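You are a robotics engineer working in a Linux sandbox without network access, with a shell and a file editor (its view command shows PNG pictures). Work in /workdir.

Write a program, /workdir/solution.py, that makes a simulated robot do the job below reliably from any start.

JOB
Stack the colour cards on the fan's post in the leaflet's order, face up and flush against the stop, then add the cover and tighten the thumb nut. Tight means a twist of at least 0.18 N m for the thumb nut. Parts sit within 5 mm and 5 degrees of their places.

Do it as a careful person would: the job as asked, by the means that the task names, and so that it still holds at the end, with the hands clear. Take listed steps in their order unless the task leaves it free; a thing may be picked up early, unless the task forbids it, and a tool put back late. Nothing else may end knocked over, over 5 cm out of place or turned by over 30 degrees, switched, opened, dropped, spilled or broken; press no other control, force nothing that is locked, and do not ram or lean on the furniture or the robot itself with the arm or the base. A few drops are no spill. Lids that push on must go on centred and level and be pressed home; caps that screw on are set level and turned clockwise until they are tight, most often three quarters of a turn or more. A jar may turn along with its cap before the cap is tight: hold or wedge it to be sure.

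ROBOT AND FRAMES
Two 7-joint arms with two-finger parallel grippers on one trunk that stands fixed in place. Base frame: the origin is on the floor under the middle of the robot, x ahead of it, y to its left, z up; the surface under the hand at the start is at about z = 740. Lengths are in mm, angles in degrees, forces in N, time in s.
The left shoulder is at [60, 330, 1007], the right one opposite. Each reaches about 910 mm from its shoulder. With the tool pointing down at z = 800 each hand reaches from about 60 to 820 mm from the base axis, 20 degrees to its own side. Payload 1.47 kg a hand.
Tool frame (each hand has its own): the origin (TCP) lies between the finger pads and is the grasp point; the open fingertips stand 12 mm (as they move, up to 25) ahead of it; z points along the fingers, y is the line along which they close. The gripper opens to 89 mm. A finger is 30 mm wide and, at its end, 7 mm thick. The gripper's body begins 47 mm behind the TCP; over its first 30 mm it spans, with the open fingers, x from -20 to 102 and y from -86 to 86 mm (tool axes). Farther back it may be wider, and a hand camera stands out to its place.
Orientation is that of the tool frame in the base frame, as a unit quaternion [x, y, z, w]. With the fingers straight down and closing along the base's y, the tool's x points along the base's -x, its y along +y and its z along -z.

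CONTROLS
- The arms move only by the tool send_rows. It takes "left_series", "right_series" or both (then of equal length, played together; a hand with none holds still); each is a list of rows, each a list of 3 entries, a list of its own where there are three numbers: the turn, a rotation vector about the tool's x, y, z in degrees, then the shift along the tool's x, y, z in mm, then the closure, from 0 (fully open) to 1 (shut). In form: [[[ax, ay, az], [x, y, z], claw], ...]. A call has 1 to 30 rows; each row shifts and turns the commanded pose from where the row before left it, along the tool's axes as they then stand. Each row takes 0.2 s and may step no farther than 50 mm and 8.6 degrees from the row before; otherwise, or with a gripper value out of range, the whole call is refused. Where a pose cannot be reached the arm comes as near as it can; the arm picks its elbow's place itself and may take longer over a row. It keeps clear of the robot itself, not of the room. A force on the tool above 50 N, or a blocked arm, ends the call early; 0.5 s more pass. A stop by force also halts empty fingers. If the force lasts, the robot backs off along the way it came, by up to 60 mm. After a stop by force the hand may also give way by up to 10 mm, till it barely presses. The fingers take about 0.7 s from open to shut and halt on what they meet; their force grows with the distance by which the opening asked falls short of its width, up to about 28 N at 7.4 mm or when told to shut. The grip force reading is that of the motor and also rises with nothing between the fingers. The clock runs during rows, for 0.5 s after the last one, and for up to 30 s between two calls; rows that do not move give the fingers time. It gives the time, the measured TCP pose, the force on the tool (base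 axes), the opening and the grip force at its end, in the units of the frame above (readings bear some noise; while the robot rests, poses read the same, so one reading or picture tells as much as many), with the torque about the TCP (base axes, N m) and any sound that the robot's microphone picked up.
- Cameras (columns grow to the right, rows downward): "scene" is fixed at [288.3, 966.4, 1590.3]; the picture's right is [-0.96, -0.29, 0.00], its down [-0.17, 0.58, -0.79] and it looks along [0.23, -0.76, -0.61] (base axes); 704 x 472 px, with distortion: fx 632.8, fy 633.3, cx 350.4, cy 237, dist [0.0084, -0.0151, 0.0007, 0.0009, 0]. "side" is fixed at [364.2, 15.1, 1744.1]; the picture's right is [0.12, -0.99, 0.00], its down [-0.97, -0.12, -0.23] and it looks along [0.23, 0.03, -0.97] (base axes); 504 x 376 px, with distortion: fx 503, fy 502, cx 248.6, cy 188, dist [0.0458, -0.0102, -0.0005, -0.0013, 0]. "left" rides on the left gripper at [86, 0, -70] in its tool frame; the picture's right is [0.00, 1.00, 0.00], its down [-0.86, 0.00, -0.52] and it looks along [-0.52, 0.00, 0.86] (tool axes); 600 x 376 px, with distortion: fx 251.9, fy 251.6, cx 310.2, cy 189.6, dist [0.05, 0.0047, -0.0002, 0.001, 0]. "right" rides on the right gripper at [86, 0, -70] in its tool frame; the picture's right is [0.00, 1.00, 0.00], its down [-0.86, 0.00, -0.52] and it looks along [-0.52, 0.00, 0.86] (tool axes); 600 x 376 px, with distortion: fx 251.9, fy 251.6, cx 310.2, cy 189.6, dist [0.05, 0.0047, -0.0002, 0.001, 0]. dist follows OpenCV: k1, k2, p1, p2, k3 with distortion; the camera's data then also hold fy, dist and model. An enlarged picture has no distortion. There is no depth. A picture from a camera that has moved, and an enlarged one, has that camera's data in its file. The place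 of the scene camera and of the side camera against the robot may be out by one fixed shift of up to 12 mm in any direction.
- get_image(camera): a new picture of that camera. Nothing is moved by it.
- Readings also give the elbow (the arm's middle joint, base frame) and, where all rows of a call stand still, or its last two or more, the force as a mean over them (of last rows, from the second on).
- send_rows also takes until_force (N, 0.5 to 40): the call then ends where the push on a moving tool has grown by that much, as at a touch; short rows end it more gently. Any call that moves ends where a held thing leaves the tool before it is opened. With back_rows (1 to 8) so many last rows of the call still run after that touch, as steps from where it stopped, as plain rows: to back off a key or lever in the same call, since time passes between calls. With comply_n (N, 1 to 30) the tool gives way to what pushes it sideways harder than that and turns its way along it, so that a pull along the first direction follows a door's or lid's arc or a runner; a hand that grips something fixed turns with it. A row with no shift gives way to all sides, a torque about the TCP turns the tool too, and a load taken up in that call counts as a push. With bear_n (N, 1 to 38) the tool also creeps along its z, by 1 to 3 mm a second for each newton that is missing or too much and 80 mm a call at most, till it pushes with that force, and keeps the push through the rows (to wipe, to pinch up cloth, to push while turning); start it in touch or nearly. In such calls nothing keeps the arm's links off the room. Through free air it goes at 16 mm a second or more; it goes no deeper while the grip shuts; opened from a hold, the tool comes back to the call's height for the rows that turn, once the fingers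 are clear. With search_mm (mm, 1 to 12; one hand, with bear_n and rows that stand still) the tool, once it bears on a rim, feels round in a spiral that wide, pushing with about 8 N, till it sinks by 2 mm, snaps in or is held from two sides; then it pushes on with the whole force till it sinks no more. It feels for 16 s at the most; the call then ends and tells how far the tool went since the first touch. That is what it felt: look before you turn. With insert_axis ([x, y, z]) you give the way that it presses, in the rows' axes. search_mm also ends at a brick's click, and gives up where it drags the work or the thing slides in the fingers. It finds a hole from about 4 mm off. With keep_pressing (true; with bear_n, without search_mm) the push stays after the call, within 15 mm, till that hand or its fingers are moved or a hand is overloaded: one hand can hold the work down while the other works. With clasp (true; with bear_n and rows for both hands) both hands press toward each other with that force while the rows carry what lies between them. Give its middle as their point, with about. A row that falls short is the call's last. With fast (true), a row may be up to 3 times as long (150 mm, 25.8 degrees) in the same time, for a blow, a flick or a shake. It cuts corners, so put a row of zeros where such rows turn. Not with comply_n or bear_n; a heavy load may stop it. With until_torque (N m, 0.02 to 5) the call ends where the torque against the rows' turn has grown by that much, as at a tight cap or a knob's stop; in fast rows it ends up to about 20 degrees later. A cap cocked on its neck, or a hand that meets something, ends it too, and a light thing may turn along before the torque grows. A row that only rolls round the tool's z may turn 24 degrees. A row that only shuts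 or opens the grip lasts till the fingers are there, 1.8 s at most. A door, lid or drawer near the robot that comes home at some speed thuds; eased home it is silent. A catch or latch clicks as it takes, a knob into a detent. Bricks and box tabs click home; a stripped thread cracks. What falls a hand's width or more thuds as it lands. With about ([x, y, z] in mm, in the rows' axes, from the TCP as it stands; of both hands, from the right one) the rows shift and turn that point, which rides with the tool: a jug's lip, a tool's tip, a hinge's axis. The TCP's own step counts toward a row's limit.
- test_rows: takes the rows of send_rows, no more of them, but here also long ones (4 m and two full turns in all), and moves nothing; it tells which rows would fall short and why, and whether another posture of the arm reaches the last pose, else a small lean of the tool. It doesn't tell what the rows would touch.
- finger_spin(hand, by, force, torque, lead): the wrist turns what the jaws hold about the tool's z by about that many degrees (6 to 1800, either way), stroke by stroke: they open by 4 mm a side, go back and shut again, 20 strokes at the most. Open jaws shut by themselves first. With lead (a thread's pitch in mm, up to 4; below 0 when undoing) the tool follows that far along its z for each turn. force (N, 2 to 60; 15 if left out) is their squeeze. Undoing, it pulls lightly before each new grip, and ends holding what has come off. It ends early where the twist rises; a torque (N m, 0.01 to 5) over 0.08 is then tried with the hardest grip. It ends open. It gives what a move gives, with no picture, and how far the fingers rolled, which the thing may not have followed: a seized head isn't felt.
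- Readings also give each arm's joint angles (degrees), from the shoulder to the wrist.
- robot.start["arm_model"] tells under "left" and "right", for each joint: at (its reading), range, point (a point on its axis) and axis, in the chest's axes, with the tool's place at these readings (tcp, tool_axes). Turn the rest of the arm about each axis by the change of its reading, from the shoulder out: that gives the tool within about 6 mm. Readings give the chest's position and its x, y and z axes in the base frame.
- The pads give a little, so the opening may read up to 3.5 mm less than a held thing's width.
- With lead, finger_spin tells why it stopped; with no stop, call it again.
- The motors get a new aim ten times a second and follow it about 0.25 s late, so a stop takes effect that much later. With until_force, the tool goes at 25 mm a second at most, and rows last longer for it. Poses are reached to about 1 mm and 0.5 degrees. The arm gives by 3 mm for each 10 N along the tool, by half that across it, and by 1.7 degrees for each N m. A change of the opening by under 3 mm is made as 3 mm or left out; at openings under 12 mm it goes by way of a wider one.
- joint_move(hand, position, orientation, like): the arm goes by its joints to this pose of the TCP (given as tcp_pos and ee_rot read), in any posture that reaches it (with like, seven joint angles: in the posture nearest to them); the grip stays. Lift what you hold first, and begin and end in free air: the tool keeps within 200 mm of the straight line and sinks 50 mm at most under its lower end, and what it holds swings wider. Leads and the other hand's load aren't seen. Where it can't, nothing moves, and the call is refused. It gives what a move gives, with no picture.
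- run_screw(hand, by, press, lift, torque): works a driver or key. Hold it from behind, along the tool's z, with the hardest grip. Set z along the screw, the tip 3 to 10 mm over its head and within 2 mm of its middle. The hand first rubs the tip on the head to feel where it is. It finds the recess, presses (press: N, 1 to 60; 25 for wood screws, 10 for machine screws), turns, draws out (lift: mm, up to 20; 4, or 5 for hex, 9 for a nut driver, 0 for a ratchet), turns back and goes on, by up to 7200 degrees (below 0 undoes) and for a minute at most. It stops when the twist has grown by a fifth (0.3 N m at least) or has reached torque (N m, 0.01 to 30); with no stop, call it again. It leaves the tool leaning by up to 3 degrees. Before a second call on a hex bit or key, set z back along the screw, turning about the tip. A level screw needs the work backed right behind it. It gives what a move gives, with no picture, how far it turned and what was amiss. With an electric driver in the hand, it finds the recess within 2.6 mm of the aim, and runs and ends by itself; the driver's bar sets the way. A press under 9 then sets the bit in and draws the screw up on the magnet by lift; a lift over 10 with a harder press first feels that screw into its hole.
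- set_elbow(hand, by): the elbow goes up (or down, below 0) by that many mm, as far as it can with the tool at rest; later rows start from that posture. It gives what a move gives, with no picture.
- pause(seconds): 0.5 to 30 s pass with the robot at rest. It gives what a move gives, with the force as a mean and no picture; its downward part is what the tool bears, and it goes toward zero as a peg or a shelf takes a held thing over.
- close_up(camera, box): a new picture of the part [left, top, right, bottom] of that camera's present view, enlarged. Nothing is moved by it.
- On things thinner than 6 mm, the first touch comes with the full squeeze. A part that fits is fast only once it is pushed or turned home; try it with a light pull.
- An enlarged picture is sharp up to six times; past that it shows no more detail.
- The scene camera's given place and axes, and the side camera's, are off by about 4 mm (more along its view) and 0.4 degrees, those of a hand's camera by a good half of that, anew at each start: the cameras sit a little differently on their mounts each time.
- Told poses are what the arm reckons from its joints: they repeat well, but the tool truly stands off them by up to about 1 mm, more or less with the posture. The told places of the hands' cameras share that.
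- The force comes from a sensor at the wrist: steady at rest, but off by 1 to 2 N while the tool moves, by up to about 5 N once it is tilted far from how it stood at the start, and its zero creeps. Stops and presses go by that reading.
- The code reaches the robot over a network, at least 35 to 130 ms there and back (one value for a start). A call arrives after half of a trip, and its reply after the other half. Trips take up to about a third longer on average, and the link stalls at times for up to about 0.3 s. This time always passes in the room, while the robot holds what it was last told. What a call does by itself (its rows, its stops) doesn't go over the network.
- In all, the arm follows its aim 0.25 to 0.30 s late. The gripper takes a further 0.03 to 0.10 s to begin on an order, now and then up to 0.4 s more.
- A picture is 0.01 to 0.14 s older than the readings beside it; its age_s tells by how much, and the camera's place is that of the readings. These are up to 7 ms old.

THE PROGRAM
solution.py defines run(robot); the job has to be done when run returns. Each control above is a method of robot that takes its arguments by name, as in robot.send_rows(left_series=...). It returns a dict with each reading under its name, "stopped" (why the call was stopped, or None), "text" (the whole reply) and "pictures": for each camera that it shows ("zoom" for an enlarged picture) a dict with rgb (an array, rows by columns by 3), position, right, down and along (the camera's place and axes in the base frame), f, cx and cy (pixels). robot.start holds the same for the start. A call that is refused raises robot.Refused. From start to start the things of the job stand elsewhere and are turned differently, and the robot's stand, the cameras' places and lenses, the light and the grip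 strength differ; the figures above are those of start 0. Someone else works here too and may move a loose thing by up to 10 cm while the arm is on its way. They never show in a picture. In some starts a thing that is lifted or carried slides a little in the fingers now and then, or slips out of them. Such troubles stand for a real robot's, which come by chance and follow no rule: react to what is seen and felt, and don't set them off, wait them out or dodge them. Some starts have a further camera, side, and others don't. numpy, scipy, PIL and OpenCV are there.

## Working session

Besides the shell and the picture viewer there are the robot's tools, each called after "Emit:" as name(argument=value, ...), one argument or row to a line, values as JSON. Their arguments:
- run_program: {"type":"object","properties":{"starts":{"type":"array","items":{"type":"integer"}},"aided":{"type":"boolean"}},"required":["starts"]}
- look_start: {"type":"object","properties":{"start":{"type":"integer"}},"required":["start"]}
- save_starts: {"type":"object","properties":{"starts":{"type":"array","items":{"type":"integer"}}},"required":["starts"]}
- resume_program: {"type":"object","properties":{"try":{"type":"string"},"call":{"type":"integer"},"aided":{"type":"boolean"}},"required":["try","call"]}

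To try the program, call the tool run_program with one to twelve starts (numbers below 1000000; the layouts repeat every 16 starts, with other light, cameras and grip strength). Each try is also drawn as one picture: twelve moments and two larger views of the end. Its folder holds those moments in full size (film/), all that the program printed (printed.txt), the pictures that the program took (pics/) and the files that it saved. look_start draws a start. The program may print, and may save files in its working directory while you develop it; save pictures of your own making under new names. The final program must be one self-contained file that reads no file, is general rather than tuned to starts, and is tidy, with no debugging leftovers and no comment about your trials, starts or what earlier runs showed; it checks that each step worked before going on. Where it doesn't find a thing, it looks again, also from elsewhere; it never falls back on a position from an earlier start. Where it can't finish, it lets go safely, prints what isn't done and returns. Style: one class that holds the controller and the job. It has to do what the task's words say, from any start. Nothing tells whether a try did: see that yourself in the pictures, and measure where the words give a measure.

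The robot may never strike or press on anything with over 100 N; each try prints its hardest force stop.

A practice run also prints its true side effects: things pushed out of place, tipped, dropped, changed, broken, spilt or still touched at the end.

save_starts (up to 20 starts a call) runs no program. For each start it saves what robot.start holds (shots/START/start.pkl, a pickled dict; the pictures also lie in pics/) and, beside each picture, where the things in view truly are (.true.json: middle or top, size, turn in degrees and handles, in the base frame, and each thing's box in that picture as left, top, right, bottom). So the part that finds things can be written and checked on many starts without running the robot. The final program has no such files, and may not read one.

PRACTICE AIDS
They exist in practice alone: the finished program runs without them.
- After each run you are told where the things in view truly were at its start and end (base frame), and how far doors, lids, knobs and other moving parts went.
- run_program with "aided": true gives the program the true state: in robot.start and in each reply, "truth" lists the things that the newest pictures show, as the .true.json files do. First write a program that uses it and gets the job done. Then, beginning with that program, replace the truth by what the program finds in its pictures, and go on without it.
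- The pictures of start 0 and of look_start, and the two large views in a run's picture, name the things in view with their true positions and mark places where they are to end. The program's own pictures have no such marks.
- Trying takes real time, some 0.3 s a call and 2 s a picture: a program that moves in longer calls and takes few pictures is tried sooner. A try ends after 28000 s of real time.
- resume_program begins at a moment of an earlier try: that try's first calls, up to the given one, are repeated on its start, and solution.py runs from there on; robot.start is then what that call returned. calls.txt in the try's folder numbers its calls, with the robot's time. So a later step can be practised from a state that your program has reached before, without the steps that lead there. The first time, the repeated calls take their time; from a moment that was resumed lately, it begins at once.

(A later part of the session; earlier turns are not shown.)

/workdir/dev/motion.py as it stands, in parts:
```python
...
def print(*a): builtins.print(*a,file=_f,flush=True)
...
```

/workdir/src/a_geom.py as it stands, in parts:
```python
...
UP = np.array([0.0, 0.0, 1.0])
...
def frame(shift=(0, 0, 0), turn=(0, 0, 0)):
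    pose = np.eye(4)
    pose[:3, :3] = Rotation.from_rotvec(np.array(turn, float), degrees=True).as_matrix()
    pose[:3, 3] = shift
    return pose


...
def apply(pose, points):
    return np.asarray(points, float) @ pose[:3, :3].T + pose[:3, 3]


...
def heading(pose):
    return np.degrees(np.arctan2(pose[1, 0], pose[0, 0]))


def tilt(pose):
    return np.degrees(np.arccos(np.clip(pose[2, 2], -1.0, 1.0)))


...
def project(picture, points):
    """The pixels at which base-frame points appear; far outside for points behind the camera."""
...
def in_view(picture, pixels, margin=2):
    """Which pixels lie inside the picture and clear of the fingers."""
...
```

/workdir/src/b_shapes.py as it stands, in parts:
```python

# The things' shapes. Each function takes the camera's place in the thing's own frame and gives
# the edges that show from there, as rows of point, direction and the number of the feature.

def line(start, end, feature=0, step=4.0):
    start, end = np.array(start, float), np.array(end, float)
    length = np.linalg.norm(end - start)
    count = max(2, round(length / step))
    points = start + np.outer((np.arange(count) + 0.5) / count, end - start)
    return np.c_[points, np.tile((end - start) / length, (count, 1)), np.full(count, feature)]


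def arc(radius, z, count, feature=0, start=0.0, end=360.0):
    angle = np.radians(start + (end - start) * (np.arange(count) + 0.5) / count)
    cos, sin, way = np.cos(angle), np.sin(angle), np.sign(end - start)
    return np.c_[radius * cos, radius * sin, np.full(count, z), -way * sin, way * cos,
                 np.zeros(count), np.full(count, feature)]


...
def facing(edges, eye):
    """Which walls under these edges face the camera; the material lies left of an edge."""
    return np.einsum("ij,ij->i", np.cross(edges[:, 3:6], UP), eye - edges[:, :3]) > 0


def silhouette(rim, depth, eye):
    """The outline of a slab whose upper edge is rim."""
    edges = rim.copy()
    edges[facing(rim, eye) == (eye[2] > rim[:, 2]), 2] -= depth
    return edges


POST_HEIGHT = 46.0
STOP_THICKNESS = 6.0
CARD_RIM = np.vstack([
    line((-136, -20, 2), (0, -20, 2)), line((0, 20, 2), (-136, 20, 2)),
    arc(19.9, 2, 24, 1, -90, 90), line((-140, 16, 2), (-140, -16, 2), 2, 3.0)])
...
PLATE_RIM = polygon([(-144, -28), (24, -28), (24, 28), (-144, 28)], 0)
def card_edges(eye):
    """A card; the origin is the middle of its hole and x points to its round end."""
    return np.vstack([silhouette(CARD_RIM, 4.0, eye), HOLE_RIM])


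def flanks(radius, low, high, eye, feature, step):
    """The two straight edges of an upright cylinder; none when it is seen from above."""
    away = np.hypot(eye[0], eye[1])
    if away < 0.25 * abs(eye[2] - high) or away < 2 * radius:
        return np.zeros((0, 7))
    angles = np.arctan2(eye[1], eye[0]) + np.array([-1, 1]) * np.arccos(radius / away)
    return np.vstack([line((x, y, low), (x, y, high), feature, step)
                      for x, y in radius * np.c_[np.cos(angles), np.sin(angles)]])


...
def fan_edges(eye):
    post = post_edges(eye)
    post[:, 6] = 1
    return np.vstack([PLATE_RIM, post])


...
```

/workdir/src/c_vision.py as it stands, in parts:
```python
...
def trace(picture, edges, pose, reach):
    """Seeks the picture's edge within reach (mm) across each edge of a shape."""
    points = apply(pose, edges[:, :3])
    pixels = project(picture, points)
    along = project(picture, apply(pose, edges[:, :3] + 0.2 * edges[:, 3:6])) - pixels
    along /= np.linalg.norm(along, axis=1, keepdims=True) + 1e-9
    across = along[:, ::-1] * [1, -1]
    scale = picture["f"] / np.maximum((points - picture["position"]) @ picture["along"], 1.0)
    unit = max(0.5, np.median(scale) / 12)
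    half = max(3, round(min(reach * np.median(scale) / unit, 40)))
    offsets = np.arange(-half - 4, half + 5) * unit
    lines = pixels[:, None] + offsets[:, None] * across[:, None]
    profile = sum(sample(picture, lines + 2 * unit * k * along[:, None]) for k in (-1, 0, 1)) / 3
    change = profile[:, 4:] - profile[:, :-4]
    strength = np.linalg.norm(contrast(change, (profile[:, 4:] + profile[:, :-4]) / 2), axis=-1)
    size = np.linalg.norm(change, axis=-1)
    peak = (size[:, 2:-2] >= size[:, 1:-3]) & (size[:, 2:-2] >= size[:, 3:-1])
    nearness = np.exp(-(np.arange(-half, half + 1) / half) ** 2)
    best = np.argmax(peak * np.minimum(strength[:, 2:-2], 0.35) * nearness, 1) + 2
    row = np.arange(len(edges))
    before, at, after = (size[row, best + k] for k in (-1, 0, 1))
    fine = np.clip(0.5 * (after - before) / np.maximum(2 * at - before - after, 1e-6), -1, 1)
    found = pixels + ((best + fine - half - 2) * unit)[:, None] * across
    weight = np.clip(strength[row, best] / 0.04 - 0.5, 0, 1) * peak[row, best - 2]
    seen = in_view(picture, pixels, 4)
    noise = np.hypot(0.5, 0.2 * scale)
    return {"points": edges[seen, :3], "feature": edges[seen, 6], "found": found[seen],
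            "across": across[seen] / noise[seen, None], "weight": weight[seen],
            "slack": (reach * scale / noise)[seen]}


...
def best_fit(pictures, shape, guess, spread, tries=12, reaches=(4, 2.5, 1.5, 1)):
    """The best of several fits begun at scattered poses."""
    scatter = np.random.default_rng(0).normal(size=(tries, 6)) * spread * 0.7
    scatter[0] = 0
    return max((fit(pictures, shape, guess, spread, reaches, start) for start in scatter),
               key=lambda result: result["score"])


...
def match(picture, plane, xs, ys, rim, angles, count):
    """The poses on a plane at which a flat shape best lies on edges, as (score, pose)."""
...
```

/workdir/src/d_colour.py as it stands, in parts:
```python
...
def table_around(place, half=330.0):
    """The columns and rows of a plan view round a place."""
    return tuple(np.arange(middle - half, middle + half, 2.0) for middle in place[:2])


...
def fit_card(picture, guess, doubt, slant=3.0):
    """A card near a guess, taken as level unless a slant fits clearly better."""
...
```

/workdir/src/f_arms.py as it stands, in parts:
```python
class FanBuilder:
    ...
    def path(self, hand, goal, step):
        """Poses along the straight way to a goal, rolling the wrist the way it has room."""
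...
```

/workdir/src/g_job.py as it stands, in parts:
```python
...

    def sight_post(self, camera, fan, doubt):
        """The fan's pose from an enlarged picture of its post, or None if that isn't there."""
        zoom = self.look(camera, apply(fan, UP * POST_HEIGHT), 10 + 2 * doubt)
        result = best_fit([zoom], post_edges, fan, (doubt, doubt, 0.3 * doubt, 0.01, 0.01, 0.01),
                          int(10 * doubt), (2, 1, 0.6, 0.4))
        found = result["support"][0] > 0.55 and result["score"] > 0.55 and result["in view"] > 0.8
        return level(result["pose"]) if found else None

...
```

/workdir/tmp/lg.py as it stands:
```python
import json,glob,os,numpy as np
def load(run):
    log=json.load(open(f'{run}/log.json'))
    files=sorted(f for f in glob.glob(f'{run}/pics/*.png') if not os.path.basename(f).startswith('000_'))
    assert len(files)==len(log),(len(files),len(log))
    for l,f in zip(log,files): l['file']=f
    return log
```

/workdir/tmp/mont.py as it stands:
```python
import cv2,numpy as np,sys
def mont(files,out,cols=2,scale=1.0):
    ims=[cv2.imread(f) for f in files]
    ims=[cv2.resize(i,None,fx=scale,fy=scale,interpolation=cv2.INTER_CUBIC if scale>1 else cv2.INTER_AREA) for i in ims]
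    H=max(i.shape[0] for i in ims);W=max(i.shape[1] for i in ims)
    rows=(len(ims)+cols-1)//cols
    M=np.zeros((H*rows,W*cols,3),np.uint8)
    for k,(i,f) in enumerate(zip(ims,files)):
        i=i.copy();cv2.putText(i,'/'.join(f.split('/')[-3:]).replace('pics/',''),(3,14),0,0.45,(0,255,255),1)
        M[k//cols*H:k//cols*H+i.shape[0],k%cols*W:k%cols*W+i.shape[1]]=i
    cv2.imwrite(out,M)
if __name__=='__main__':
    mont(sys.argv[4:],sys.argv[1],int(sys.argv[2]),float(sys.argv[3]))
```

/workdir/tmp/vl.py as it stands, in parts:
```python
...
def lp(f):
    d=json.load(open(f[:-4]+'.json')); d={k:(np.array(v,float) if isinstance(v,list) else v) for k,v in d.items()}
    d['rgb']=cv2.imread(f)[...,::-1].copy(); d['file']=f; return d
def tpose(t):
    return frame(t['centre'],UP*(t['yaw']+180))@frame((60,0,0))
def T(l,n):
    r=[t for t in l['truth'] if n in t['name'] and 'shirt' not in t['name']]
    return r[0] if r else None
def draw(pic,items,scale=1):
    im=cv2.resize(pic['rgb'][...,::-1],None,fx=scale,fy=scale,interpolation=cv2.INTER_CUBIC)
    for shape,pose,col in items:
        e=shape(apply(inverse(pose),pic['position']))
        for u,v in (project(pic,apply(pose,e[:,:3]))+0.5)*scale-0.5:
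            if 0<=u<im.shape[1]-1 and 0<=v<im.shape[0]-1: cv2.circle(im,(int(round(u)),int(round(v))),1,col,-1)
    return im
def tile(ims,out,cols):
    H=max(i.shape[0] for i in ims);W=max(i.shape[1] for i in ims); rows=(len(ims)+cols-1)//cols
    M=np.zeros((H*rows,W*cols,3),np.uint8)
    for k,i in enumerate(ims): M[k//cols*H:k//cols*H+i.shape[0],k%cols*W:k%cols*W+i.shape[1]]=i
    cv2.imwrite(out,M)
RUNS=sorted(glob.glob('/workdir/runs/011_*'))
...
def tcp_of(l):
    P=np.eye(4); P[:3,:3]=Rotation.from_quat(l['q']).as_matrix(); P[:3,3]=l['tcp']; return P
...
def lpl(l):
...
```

View /workdir/tmp/a.png

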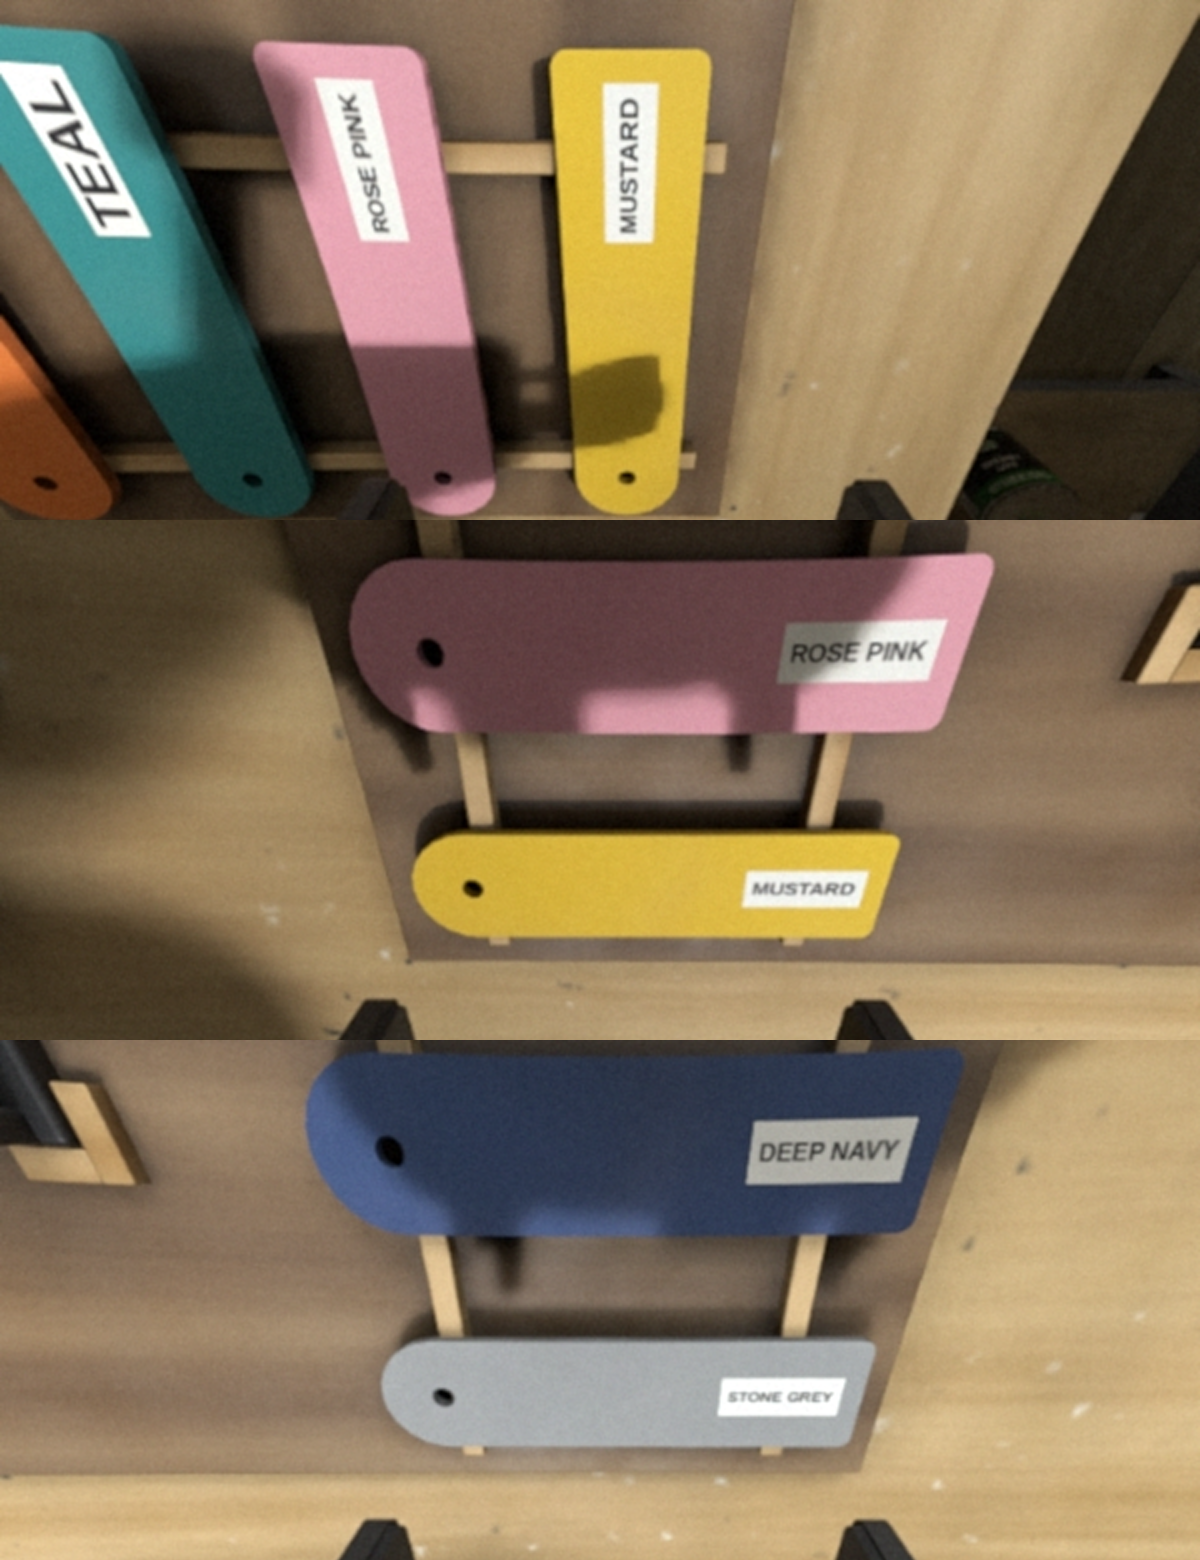

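```bash
cd /workdir && python3 - <<'EOF'
import re
p='src/b_shapes.py'; s=open(p).read()
s=s.replace('''# The things' shapes. Each function takes the camera's place in the thing's own frame and gives
# the edges that show from there, as rows of point, direction and the number of the feature.
''','''# The things' shapes. Each function takes the camera's place in the thing's own frame and gives
# the edges that show from there, as rows of: point, direction, number of the feature, and the
# depth of a wall under the edge, whose foot may show more clearly than the edge itself.
''')
s=s.replace("np.full(count, feature)]\n\n\ndef arc","np.tile((feature, 0), (count, 1))]\n\n\ndef arc")
s=s.replace("np.zeros(count), np.full(count, feature)]","np.tile((0, feature, 0), (count, 1))]")
s=s.replace('''def silhouette(rim, depth, eye):
    """The outline of a slab whose upper edge is rim."""
    edges = rim.copy()
    edges[facing(rim, eye) == (eye[2] > rim[:, 2]), 2] -= depth
    return edges
''','''def slab(rim, depth, eye):
    return np.c_[rim[:, :7], depth * facing(rim, eye)]
''')
s=s.replace("silhouette(CARD_RIM, 4.0, eye)","slab(CARD_RIM, 4.0, eye)")
s=s.replace("np.zeros((0, 7))","np.zeros((0, 8))")
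s=s.replace("return np.vstack([PLATE_RIM, post])","return np.vstack([slab(PLATE_RIM, 6.0, eye), post])")
s=s.replace("STOP_THICKNESS = 6.0","STOP_THICKNESS = 7.0")
open(p,'w').write(s)
p='src/c_vision.py'; s=open(p).read()
s=s.replace('''    points = apply(pose, edges[:, :3])
    pixels = project(picture, points)
''','''    kept, walls = np.arange(len(edges)), np.flatnonzero(edges[:, 7])
    edges = np.vstack([edges, edges[walls] - np.outer(edges[walls, 7], np.eye(8)[2])])
    points = apply(pose, edges[:, :3])
    pixels = project(picture, points)
''')
s=s.replace('''    best = np.argmax(peak * np.minimum(strength[:, 2:-2], 0.35) * nearness, 1) + 2
''','''    merit = peak * np.minimum(strength[:, 2:-2], 0.35) * nearness
    best = merit.argmax(1) + 2
''')
s=s.replace('''    seen = in_view(picture, pixels, 4)
''','''    feet = np.arange(len(kept), len(edges))
    kept[walls] = np.where(merit[feet].max(1) > merit[walls].max(1), feet, walls)
    seen = kept[in_view(picture, pixels[kept], 4)]
''')
open(p,'w').write(s)
EOF
cat > tmp/t9.py <<'EOF'
from vl import *
for run in ('012_start0','012_start31','012_start14'):
    L=load('runs/'+run); print(run)
    for i,l in enumerate(L):
        if l['tag']!='calibrate': continue
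        P=tcp_of(l); tr=[t for t in l['truth'] if 'card' in t['name'] or 'cover' in t['name']]
        t=min(tr,key=lambda t:np.linalg.norm(apply(tpose(t),(-52,0,0))[:2]-P[:2,3])); G=tpose(t)
        r=fit_card(lpl(l),G@frame((2,-2,3)),6); print(i,l['cam'],t['name'][:8],round(heading(P)),P[:3,:3].T@(apply(r['pose'],(-52,0,0))-apply(G,(-52,0,0))),'t%.1f s%.2f'%(tilt(r['pose']),r['score']),r['support'])
EOF
python3 tmp/t9.py
```

```text
012_start0
10 left yellow c -90 [ 1.1   0.25 -5.21] t0.1 s0.93 [1.   0.92 1.   0.75]
11 left yellow c 0 [ 1.85  0.53 -4.9 ] t0.1 s1.00 [1. 1. 1. 1.]
12 left yellow c 90 [ 0.95  1.49 -5.19] t0.1 s1.00 [1. 1. 1. 1.]
13 left pink col -90 [ 0.75  0.14 -5.16] t0.1 s0.96 [1.   0.92 1.   0.88]
14 left pink col 0 [ 1.9   0.64 -5.02] t0.1 s0.98 [1.   1.   1.   0.88]
15 left pink col 90 [ 0.88  1.6  -5.21] t0.1 s1.00 [1. 1. 1. 1.]
16 left teal col -90 [ 1.26  0.06 -5.27] t0.1 s0.99 [1.   1.   1.   0.96]
17 left teal col 0 [ 1.85  1.15 -4.95] t0.1 s1.00 [1. 1. 1. 1.]
18 left teal col 90 [ 0.87  1.65 -5.44] t0.1 s1.00 [1. 1. 1. 1.]
19 left grey col -90 [ 1.84 -0.11 -5.54] t0.1 s1.00 [1. 1. 1. 1.]
20 left grey col 0 [ 2.25  1.55 -5.15] t0.1 s1.00 [1. 1. 1. 1.]
21 left grey col 90 [ 0.21  1.76 -5.84] t0.1 s1.00 [1. 1. 1. 1.]
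012_start31
9 left yellow c -90 [-3.29 -1.52 -1.42] t0.1 s0.94 [1.   1.   1.   0.67]
10 left yellow c 0 [-1.73 -1.63 -1.46] t0.1 s0.93 [1.   1.   1.   0.67]
11 left yellow c 90 [-2.37 -0.48 -1.57] t0.2 s1.00 [1. 1. 1. 1.]
12 left pink col -90 [-3.2  -1.58 -2.15] t0.8 s0.94 [1.   1.   1.   0.71]
13 left pink col 0 [-1.77 -1.59 -1.63] t0.1 s0.93 [1.   1.   1.   0.67]
14 left pink col 90 [-2.26 -0.48 -1.81] t0.1 s0.97 [1.   1.   1.   0.88]
15 left grey col -90 [-3.08 -1.06 -2.14] t0.1 s0.94 [1.   1.   1.   0.67]
16 left grey col 0 [-2.35 -1.09 -1.59] t0.1 s0.95 [0.96 1.   1.   0.88]
17 left grey col 90 [-2.87 -1.31 -2.36] t0.1 s1.00 [1. 1. 1. 1.]
18 left teal col -90 [-3.26 -1.56 -2.07] t0.1 s0.90 [0.99 0.96 1.   0.54]
19 left teal col 0 [-1.91 -1.27 -1.39] t0.1 s0.93 [1.   1.   1.   0.67]
20 left teal col 90 [-2.82 -0.45 -1.89] t0.1 s1.00 [1. 1. 1. 1.]
012_start14
15 left yellow c -90 [ 3.82 -0.23  0.42] t0.1 s0.99 [1. 1. 1. 1.]
16 left yellow c 0 [4.16 0.27 0.96] t0.0 s0.89 [0.87 0.92 1.   0.88]
17 left yellow c 90 [3.84 0.69 0.37] t0.1 s1.00 [1. 1. 1. 1.]
18 right grey col -90 [ 3.9  -0.67 -3.4 ] t0.1 s0.96 [1.   1.   1.   0.83]
19 right grey col 0 [ 5.03 -1.75 -3.15] t0.0 s0.96 [0.99 1.   1.   0.83]
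20 right grey col 90 [ 5.6  -0.56 -4.2 ] t0.0 s0.98 [1.   1.   0.82 1.  ]
```

```bash
cd /workdir && ls shots/0 shots/0/pics && cat > tmp/t10.py <<'EOF'
from vl import *
import os
for s in range(16):
    for cam in ('right','left','scene'):
        f=glob.glob(f'shots/{s}/pics/*_{cam}.png')[0]; p=lp(f)
        tr=json.load(open(f[:-4]+'.true.json')); tr=tr if isinstance(tr,list) else tr.get('things',tr)
        b=[t for t in tr if 'fan back' in t['name']]
        if not b: print(s,cam,'not in view'); continue
        G=np.array(b[0]['centre'][:2])+[0,60]
        place=np.array([520.,0]); height=761
        plates = match(p, frame(UP * height), *table_around(place), PLATE_RIM, np.arange(0, 180, 4), 5)
        other_end = frame((-120, 0, 0), UP * 180)
        R = [best_fit([p], fan_edges, plate @ end, (4, 4, 6, 0.3, 0.3, 2), 6) for _, plate in plates for end in (np.eye(4), other_end)]
        R.sort(key=lambda r:-r['score'])
        print(s,cam,' | '.join('%s%.2f %.2f %.2f'%('*' if np.linalg.norm(r['pose'][:2,3]-G)<20 else ' ',r['score'],*r['support'][:2]) for r in R[:5]))
EOF
python3 tmp/t10.py
```

```text
shots/0:
pics
start.pkl

shots/0/pics:
000_left.json
000_left.png
000_left.true.json
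000_right.json
000_right.png
000_right.true.json
000_scene.json
000_scene.png
000_scene.true.json
000_side.json
000_side.png
000_side.true.json
0 right *0.82 0.91 0.62 |  0.72 0.73 0.70 |  0.65 0.92 0.06 |  0.59 0.68 0.38 |  0.56 0.76 0.12
0 left *0.84 0.88 0.75 |  0.74 0.92 0.33 |  0.60 0.74 0.33 |  0.56 0.72 0.21 |  0.54 0.75 0.04
0 scene *0.85 0.83 0.92 |  0.74 0.93 0.31 |  0.67 0.85 0.25 |  0.63 0.78 0.28 |  0.60 0.86 0.01
1 right  0.76 0.97 0.26 | *0.73 0.80 0.58 |  0.67 0.80 0.00 |  0.63 0.77 0.33 |  0.62 0.79 0.37
1 left *0.85 0.94 0.64 |  0.79 0.95 0.44 |  0.63 0.79 0.26 |  0.58 0.82 0.05 |  0.58 0.62 0.51
1 scene *0.81 0.90 0.59 |  0.63 0.90 0.00 |  0.58 0.76 0.19 |  0.56 0.62 0.41 |  0.55 0.60 0.43
2 right *0.78 0.82 0.69 |  0.65 0.64 0.67 |  0.63 0.87 0.09 |  0.62 0.76 0.31 |  0.58 0.51 0.75
2 left *0.87 0.86 0.90 |  0.69 0.87 0.27 |  0.60 0.75 0.26 |  0.60 0.70 0.36 |  0.59 0.69 0.38
2 scene *0.91 0.94 0.88 |  0.71 0.96 0.13 |  0.69 0.82 0.38 |  0.59 0.82 0.07 |  0.56 0.51 0.69
3 right *0.88 0.97 0.69 |  0.75 0.84 0.56 |  0.75 0.97 0.25 |  0.74 0.85 0.48 |  0.63 0.79 0.29
3 left *0.84 0.95 0.62 |  0.74 0.87 0.43 |  0.56 0.70 0.25 |  0.54 0.67 0.26 |  0.51 0.61 0.31
3 scene *0.78 0.96 0.35 |  0.78 0.97 0.33 |  0.62 0.70 0.43 |  0.62 0.75 0.33 |  0.58 0.71 0.28
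4 right *0.79 0.97 0.38 |  0.71 0.73 0.68 |  0.70 0.98 0.05 |  0.64 0.78 0.32 |  0.64 0.77 0.35
4 left *0.72 0.71 0.75 |  0.59 0.84 0.01 |  0.57 0.61 0.49 |  0.55 0.54 0.65 |  0.55 0.59 0.53
4 scene *0.69 0.74 0.58 |  0.65 0.77 0.36 |  0.63 0.82 0.22 |  0.53 0.77 0.01 |  0.52 0.61 0.32
5 right  0.70 0.88 0.00 |  0.69 0.83 0.00 |  0.62 0.88 0.36 |  0.62 0.82 0.35 |  0.58 0.68 0.36
5 left *0.81 0.80 0.85 |  0.65 0.76 0.39 |  0.65 0.68 0.59 |  0.60 0.73 0.29 |  0.58 0.71 0.28
5 scene *0.82 0.89 0.67 |  0.66 0.92 0.06 |  0.62 0.71 0.40 |  0.58 0.68 0.36 |  0.53 0.75 0.02
6 right *0.85 0.99 0.54 |  0.68 0.98 0.00 |  0.58 0.58 0.60 |  0.51 0.67 0.15 |  0.48 0.69 0.00
6 left *0.87 0.96 0.69 |  0.79 0.97 0.38 |  0.51 0.57 0.37 |  0.48 0.62 0.17 |  0.47 0.61 0.16
6 scene *0.81 0.80 0.83 |  0.61 0.78 0.23 |  0.61 0.88 0.00 |  0.57 0.75 0.18 |  0.57 0.62 0.44
7 right  0.63 0.81 0.24 |  0.63 0.86 0.12 | *0.62 0.86 0.09 |  0.57 0.81 0.04 |  0.57 0.66 0.37
7 left  0.70 0.78 0.54 | *0.63 0.74 0.40 |  0.59 0.72 0.28 |  0.58 0.79 0.11 |  0.58 0.81 0.05
7 scene *0.82 0.91 0.62 |  0.77 0.87 0.54 |  0.69 0.82 0.39 |  0.67 0.70 0.68 |  0.62 0.88 0.04
8 right  0.72 0.77 0.62 |  0.65 0.81 0.28 | *0.61 0.62 0.59 |  0.61 0.83 0.11 |  0.58 0.70 0.30
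8 left *0.73 0.78 0.62 |  0.60 0.72 0.33 |  0.56 0.70 0.24 |  0.55 0.78 0.03 |  0.49 0.70 0.00
8 scene *0.79 0.94 0.46 |  0.66 0.94 0.03 |  0.57 0.75 0.14 |  0.55 0.66 0.31 |  0.55 0.73 0.13
9 right *0.84 0.89 0.71 |  0.61 0.65 0.54 |  0.61 0.78 0.22 | *0.57 0.66 0.36 |  0.52 0.74 0.04
9 left *0.87 0.90 0.81 |  0.77 0.90 0.49 |  0.66 0.79 0.00 |  0.61 0.73 0.32 |  0.59 0.71 0.33
9 scene *0.81 0.91 0.59 |  0.65 0.88 0.12 |  0.55 0.78 0.00 |  0.54 0.77 0.01 |  0.51 0.65 0.17
10 right *0.83 0.96 0.56 |  0.77 0.96 0.36 |  0.63 0.73 0.39 |  0.60 0.70 0.38 |  0.55 0.78 0.00
10 left *0.86 0.93 0.71 |  0.64 0.90 0.07 |  0.60 0.67 0.48 |  0.53 0.71 0.16 |  0.53 0.74 0.03
10 scene *0.77 0.77 0.79 |  0.53 0.76 0.00 |  0.51 0.60 0.32 |  0.49 0.63 0.18 |  0.48 0.67 0.04
11 right *0.82 0.95 0.54 |  0.72 0.97 0.14 |  0.57 0.72 0.25 |  0.56 0.74 0.17 |  0.56 0.74 0.15
11 left *0.79 0.81 0.75 |  0.63 0.75 0.36 |  0.62 0.76 0.29 |  0.60 0.87 0.00 |  0.52 0.75 0.00
11 scene *0.88 0.93 0.75 |  0.64 0.67 0.60 |  0.64 0.76 0.38 |  0.64 0.92 0.00 |  0.64 0.66 0.58
12 right *0.87 0.95 0.71 |  0.73 0.96 0.22 |  0.62 0.74 0.35 |  0.60 0.73 0.32 |  0.58 0.58 0.58
12 left *0.83 0.94 0.58 |  0.73 0.94 0.24 |  0.65 0.70 0.55 |  0.59 0.79 0.15 |  0.56 0.73 0.18
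12 scene  0.75 0.93 0.35 |  0.65 0.92 0.02 | *0.60 0.55 0.73 |  0.47 0.49 0.44 |  0.47 0.67 0.01
13 right *0.80 0.96 0.42 |  0.70 0.90 0.24 |  0.68 0.96 0.02 |  0.63 0.78 0.30 |  0.57 0.79 0.06
13 left *0.74 0.73 0.77 |  0.63 0.64 0.65 |  0.62 0.62 0.65 |  0.62 0.87 0.06 |  0.55 0.79 0.00
13 scene *0.78 0.81 0.71 |  0.63 0.89 0.05 |  0.62 0.73 0.38 |  0.59 0.73 0.27 |  0.56 0.71 0.23
14 right *0.72 0.72 0.75 |  0.66 0.77 0.45 |  0.63 0.72 0.45 |  0.62 0.72 0.00 |  0.59 0.72 0.33
14 left *0.74 0.82 0.66 |  0.71 0.83 0.00 |  0.61 0.74 0.34 |  0.61 0.74 0.33 |  0.61 0.68 0.00
14 scene *0.87 0.92 0.77 |  0.64 0.92 0.00 |  0.61 0.80 0.20 |  0.61 0.77 0.26 |  0.53 0.60 0.39
15 right  0.71 0.96 0.16 | *0.71 0.77 0.57 |  0.64 0.70 0.55 |  0.63 0.75 0.35 |  0.63 0.72 0.43
15 left *0.69 0.88 0.29 |  0.61 0.88 0.00 |  0.52 0.59 0.35 |  0.50 0.66 0.14 |  0.46 0.50 0.37
15 scene  0.73 0.94 0.26 |  0.70 0.94 0.16 |  0.66 0.79 0.42 |  0.64 0.76 0.37 |  0.59 0.69 0.35
```

```bash
cd /workdir && cat > tmp/t11.py <<'EOF'
from vl import *
ims=[]
for run in ('012_start0','012_start3','012_start31','012_start14'):
    L=load('runs/'+run)
    for i,l in enumerate(L):
        if l['tag']=='sight_post':
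            p=lpl(l); im=cv2.resize(p['rgb'][...,::-1],(300,188)); cv2.putText(im,run[9:]+' '+str(i),(3,15),0,0.5,(0,255,0)); ims.append(im)
tile(ims,'tmp/a.png',5)
EOF
python3 tmp/t11.py
```

```text
(no output)
```

View /workdir/tmp/a.png

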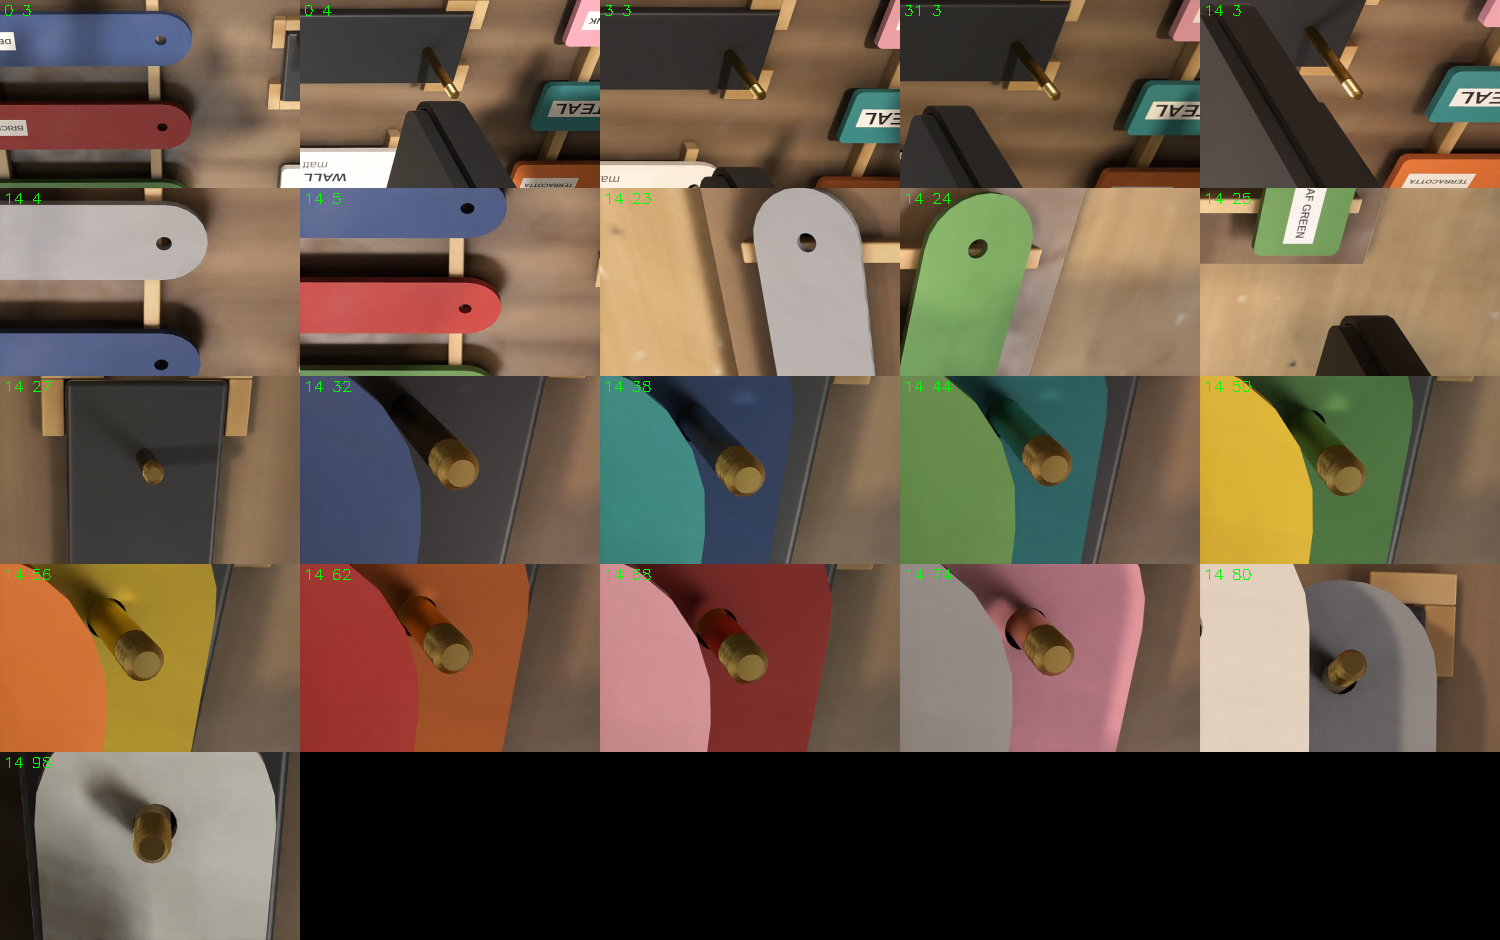

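```bash
cd /workdir && grep -n -B2 measure_fan runs/012_start14/out.txt | head -20; sed -n 60,200p runs/012_start14/out.txt | cut -c1-220 | head -90; python3 - <<'EOF'
import sys; sys.path.insert(0,'tmp')
from vl import *
import collections
print(collections.Counter(l['tag'] for l in load(RUNS[0])))
EOF
```

```text
79-  #21 right
80-  .best_fit -> fit<610.5 -149.1 756.8 h89.8 t0.0> s0.30 [0.47 0.   0.   0.  ] v0.80
81: measure_fan[right] -> False fan<609.0 -152.0 762.1 h89.7 t0.0> TRUE back [630.0, 20.0, 779.0] y-90.0 t0
--
98-  #28 left
99-  .best_fit -> fit<630.0 80.4 760.5 h90.2 t0.0> s0.77 [0.82 0.66 0.   0.  ] v1.00
100: measure_fan[left] -> True fan<630.0 80.4 760.5 h90.2 t0.0> TRUE back [630.0, 20.0, 779.0] y-90.0 t0
  #16 left
  .fit_card -> fit<536.0 304.7 761.9 h90.0 t0.0> s0.91 [0.87 1.   1.   0.92] v1.00
  #17 left
  .fit_card -> fit<532.7 308.8 762.6 h90.0 t0.1> s0.99 [1. 1. 1. 1.] v1.00
   ! 86.9 left at <532.5 253.3 790.4 h89.8 t179.9> aim <532.4 252.9 779.1 h90.0 t180.0> op 19.6 F [-0.3, -0.3, 0.4] stopped in row 10 (left hand): the force on the tool changed by as much as was asked; the commanded pose
   ! 89.6 left at <532.5 253.1 790.5 h89.8 t179.9> aim <532.4 252.9 779.1 h90.0 t180.0> op 19.6 F [0.0, -0.4, 0.3] stopped in row 6 (left hand): the force on the tool changed by as much as was asked; the commanded pose n
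  feel[left [532.39 252.94 764.32]] -> 765.7
 calibrate -> None mount [-3.73 -0.25 -1.33]
 calibrate [right] t=92
  #18 right
  .fit_card -> fit<532.8 -148.9 766.3 h89.9 t0.1> s0.97 [1.   1.   1.   0.83] v1.00
  #19 right
  .fit_card -> fit<537.0 -143.3 766.1 h90.0 t0.0> s0.96 [1.   1.   1.   0.83] v1.00
  #20 right
  .fit_card -> fit<531.5 -139.4 767.2 h89.9 t0.0> s0.97 [1.   1.   0.82 1.  ] v1.00
   ! 111.1 right at <532.6 -195.8 790.5 h90.0 t179.8> aim <532.1 -196.1 783.4 h90.0 t180.0> op 19.6 F [0.0, 0.4, 0.1] stopped in row 12 (right hand): the force on the tool changed by as much as was asked; the commanded p
   ! 113.7 right at <532.3 -195.6 790.5 h90.0 t179.8> aim <532.1 -196.1 783.4 h90.0 t180.0> op 19.6 F [-0.3, 0.4, 0.2] stopped in row 6 (right hand): the force on the tool changed by as much as was asked; the commanded p
  feel[right [ 532.11 -196.11  768.56]] -> 765.7
 calibrate -> None mount [-4.78  0.7   2.86]
  #21 right
  .best_fit -> fit<610.5 -149.1 756.8 h89.8 t0.0> s0.30 [0.47 0.   0.   0.  ] v0.80
 measure_fan[right] -> False fan<609.0 -152.0 762.1 h89.7 t0.0> TRUE back [630.0, 20.0, 779.0] y-90.0 t0
 find_fan [] t=117
  #22 right
   #23 right zoom
   .best_fit -> fit<523.3 -146.9 762.4 h90.1 t0.1> s0.19 [0.23 0.06 0.   0.  ] v1.00
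  sight_post[right <523.2 -146.6 762.4 h90.1 t0.1> 3] -> None
   #24 right zoom
   .best_fit -> fit<758.6 -148.1 755.9 h89.7 t0.1> s0.13 [0.12 0.17 0.   0.  ] v1.00
  sight_post[right <759.3 -147.1 755.9 h89.7 t0.1> 3] -> None
   #25 right zoom
   .best_fit -> fit<757.4 -263.9 758.3 h-90.5 t0.1> s0.10 [0.15 0.   0.   0.  ] v1.00
  sight_post[right <757.1 -269.5 758.7 h-90.5 t0.1> 3] -> None
  #26 left
   #27 left zoom
   .best_fit -> fit<630.8 78.8 760.0 h90.1 t0.0> s0.74 [0.9  0.43 0.   0.  ] v1.00
  sight_post[left <629.3 79.4 759.9 h90.1 t0.0> 3] -> <630.8 78.8 760.0 h90.1 t0.0>
 find_fan -> None fan<630.8 78.8 760.0 h90.1 t0.0> TRUE back [630.0, 20.0, 779.0] y-90.0 t0
  #28 left
  .best_fit -> fit<630.0 80.4 760.5 h90.2 t0.0> s0.77 [0.82 0.66 0.   0.  ] v1.00
 measure_fan[left] -> True fan<630.0 80.4 760.5 h90.2 t0.0> TRUE back [630.0, 20.0, 779.0] y-90.0 t0
prepare -> None
@@ prepare calls=76
stack_cards [] t=129
 add_card [card<605.1 -149.0 765.5 h89.8 t0.0>] t=129
  choose_grip[card<605.1 -149.0 765.5 h89.8 t0.0> []] -> [right 52 <-52.0 0.0 15.7 h0.0 t180.0>]
   #29 right
   .fit_card -> fit<604.0 -144.3 763.7 h89.8 t0.2> s0.99 [1. 1. 1. 1.] v1.00
  sight_card[right card<604.0 -144.3 763.7 h89.8 t0.2>] -> True TRUE blue [604.0, -205.0, 763.0] y-90.0 t0
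   #30 right
   .fit_card -> fit<604.2 -144.3 763.6 h89.8 t0.2> s0.98 [1.   0.92 1.   1.  ] v1.00
  sight_card[right card<604.2 -144.3 763.6 h89.8 t0.2>] -> True TRUE blue [604.0, -205.0, 763.0] y-90.0 t0
  take_card[right card<604.2 -144.3 763.6 h89.8 t0.2> <-52.0 0.0 15.7 h0.0 t180.0>] -> <51.9 -0.1 16.1 h0.1 t179.8>
  thread [right <51.9 -0.1 16.1 h0.1 t179.8>] t=143
    #31 right
    .best_fit -> fit<599.3 80.1 830.5 h91.3 t0.2> s0.91 [0.98 0.88 1.   1.  ] v0.84
   card_in_hand[right <51.9 -0.1 16.1 h0.1 t179.8>] -> <51.9 -0.2 16.1 h0.3 t179.8>
    #32 right zoom
    .best_fit -> fit<630.5 80.2 760.6 h90.2 t0.0> s0.75 [0.98 0.08 0.   0.  ] v1.00
   sight_post[right <630.0 80.4 760.5 h90.2 t0.0> 2] -> <630.5 80.2 760.6 h90.2 t0.0>
    #33 right
    .best_fit -> fit<630.9 79.8 813.9 h91.7 t0.1> s0.90 [0.96 0.83 1.   1.  ] v0.85
   card_in_hand[right <51.9 -0.2 16.1 h0.3 t179.8>] -> <51.8 0.1 16.1 h0.2 t179.9>
  thread -> True
   #34 right
   .fit_card -> fit<629.9 80.4 763.3 h91.7 t0.1> s0.96 [1.   1.   1.   0.81] v1.00
  sight_card[right card<629.9 80.4 763.3 h91.7 t0.1>] -> True TRUE blue [632.0, 20.0, 763.0] y-88.0 t0
 add_card -> None
 @@ add_card calls=98
 add_card [card<676.6 303.9 760.6 h89.8 t0.1>] t=155
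  choose_grip[card<676.6 303.9 760.6 h89.8 t0.1> []] -> [left 52 <-52.0 0.0 15.7 h0.0 t180.0>]
   #35 left
   .fit_card -> fit<676.4 304.9 763.8 h89.9 t0.0> s1.00 [1. 1. 1. 1.] v1.00
  sight_card[left card<676.4 304.9 763.8 h89.9 t0.0>] -> True TRUE teal [676.0, 245.0, 763.0] y-90.0 t0
   #36 left
   .fit_card -> fit<676.6 305.1 763.3 h90.0 t0.1> s0.99 [1.   0.96 1.   1.  ] v1.00
  sight_card[left card<676.6 305.1 763.3 h90.0 t0.1>] -> True TRUE teal [676.0, 245.0, 763.0] y-90.0 t0
  take_card[left card<676.6 305.1 763.3 h90.0 t0.1> <-52.0 0.0 15.7 h0.0 t180.0>] -> <52.5 0.3 15.7 h0.2 t179.8>
  thread [left <52.5 0.3 15.7 h0.2 t179.8>] t=168
    #37 left
    .best_fit -> fit<598.6 80.4 831.1 h91.6 t0.6> s0.92 [1.   0.88 1.   1.  ] v0.84
   card_in_hand[left <52.5 0.3 15.7 h0.2 t179.8>] -> <52.7 0.9 15.5 h0.1 t179.6>
    #38 left zoom
    .best_fit -> fit<630.8 80.0 761.0 h90.2 t0.0> s0.72 [0.94 0.08 0.   0.  ] v1.00
   sight_post[left <630.5 80.2 761.0 h90.2 t0.0> 2] -> <630.8 80.0 761.0 h90.2 t0.0>
    #39 left
    .best_fit -> fit<630.7 80.1 814.3 h91.7 t0.2> s0.92 [0.96 0.96 1.   1.  ] v0.84
   card_in_hand[left <52.7 0.9 15.5 h0.1 t179.6>] -> <52.3 1.1 15.6 h0.1 t179.5>
  thread -> True
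   #40 left
Counter({'post': 18, 'hover': 9, 'near': 9, 'lift': 9, 'down': 9, 'placed': 9, 'cal': 7, 'hit': 2, 'nutnear': 2, 'nutpost': 2, 'over': 1, 'leaflet': 1, 'nuthover': 1, 'nutlift': 1})
```

```bash
cd /workdir && cat > tmp/t12.py <<'EOF'
from vl import *
L=load('runs/012_start14'); P=[lpl(L[i]) for i in (32,38,44,50,56,62,68,74,80,98)]
G=frame((630.5,80.2,761),UP*90)
ims=[]
for p in P[:4]+P[-2:]:
    r=best_fit([p],post_edges,G,(2,2,.6,.01,.01,.01),20,(2,1,.6,.4))
    c=project(p,apply(r['pose'],UP*44)).astype(int)
    im=draw(p,[(post_edges,r['pose'],(0,255,0))],3); x,y=c*3; ims.append(im[max(0,y-250):y+250,x-250:x+250])
tile(ims,'tmp/a.png',3)
for R in (2.85,2.95,3.05):
  for ch in (1.0,1.4,1.8):
    for r1 in (1.5,1.65,1.8,2.0):
        sh=lambda eye: np.vstack([arc(R, 46-ch, 24), flanks(R, 38, 44, eye, 0, 1.0), arc(r1, 46, 12, 1)])
        rs=[best_fit([p],sh,G,(2,2,.6,.01,.01,.01),6,(2,1,.6,.4)) for p in P]
        print(R,ch,r1,'%.2f'%np.mean([r['score'] for r in rs]),np.mean([r['support'][:2] for r in rs],0),np.std([r['pose'][:3,3] for r in rs],0))
EOF
python3 tmp/t12.py
```

```text
2.85 1.0 1.5 0.73 [0.87 0.31] [0.78 0.71 0.06]
2.85 1.0 1.65 0.78 [0.89 0.44] [0.65 0.65 0.05]
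2.85 1.0 1.8 0.88 [0.92 0.78] [0.25 0.27 0.02]
2.85 1.0 2.0 0.91 [0.91 0.91] [0.24 0.28 0.01]
2.85 1.4 1.5 0.72 [0.84 0.37] [1.07 0.85 0.07]
2.85 1.4 1.65 0.75 [0.87 0.39] [0.71 0.71 0.05]
2.85 1.4 1.8 0.85 [0.88 0.77] [0.23 0.29 0.02]
2.85 1.4 2.0 0.92 [0.92 0.93] [0.24 0.29 0.02]
2.85 1.8 1.5 0.72 [0.85 0.36] [1.   0.92 0.08]
2.85 1.8 1.65 0.75 [0.85 0.45] [0.29 0.4  0.03]
2.85 1.8 1.8 0.79 [0.87 0.58] [0.24 0.34 0.02]
2.85 1.8 2.0 0.91 [0.9  0.94] [0.22 0.29 0.02]
2.95 1.0 1.5 0.74 [0.89 0.3 ] [0.79 0.69 0.06]
2.95 1.0 1.65 0.79 [0.94 0.35] [0.24 0.29 0.02]
2.95 1.0 1.8 0.90 [0.94 0.76] [0.24 0.29 0.02]
2.95 1.0 2.0 0.95 [0.94 0.98] [0.24 0.29 0.01]
2.95 1.4 1.5 0.73 [0.87 0.31] [0.81 0.68 0.06]
2.95 1.4 1.65 0.77 [0.93 0.31] [0.65 0.66 0.06]
2.95 1.4 1.8 0.94 [0.94 0.92] [0.23 0.29 0.02]
2.95 1.4 2.0 0.93 [0.95 0.88] [0.24 0.29 0.01]
2.95 1.8 1.5 0.74 [0.9  0.27] [0.82 0.88 0.07]
2.95 1.8 1.65 0.81 [0.93 0.42] [0.26 0.36 0.03]
2.95 1.8 1.8 0.87 [0.94 0.65] [0.24 0.3  0.02]
2.95 1.8 2.0 0.96 [0.95 0.98] [0.24 0.3  0.02]
3.05 1.0 1.5 0.77 [0.93 0.28] [0.22 0.27 0.03]
3.05 1.0 1.65 0.79 [0.92 0.4 ] [0.23 0.29 0.02]
3.05 1.0 1.8 0.87 [0.94 0.66] [0.23 0.29 0.02]
3.05 1.0 2.0 0.95 [0.94 0.98] [0.23 0.29 0.01]
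3.05 1.4 1.5 0.72 [0.93 0.08] [0.26 0.34 0.02]
3.05 1.4 1.65 0.76 [0.94 0.25] [0.24 0.32 0.02]
3.05 1.4 1.8 0.93 [0.94 0.89] [0.22 0.29 0.02]
3.05 1.4 2.0 0.94 [0.94 0.94] [0.23 0.29 0.01]
3.05 1.8 1.5 0.73 [0.93 0.13] [0.35 0.33 0.02]
3.05 1.8 1.65 0.80 [0.94 0.38] [0.22 0.33 0.01]
3.05 1.8 1.8 0.90 [0.94 0.78] [0.23 0.3  0.02]
3.05 1.8 2.0 0.93 [0.94 0.9 ] [0.23 0.3  0.01]
```

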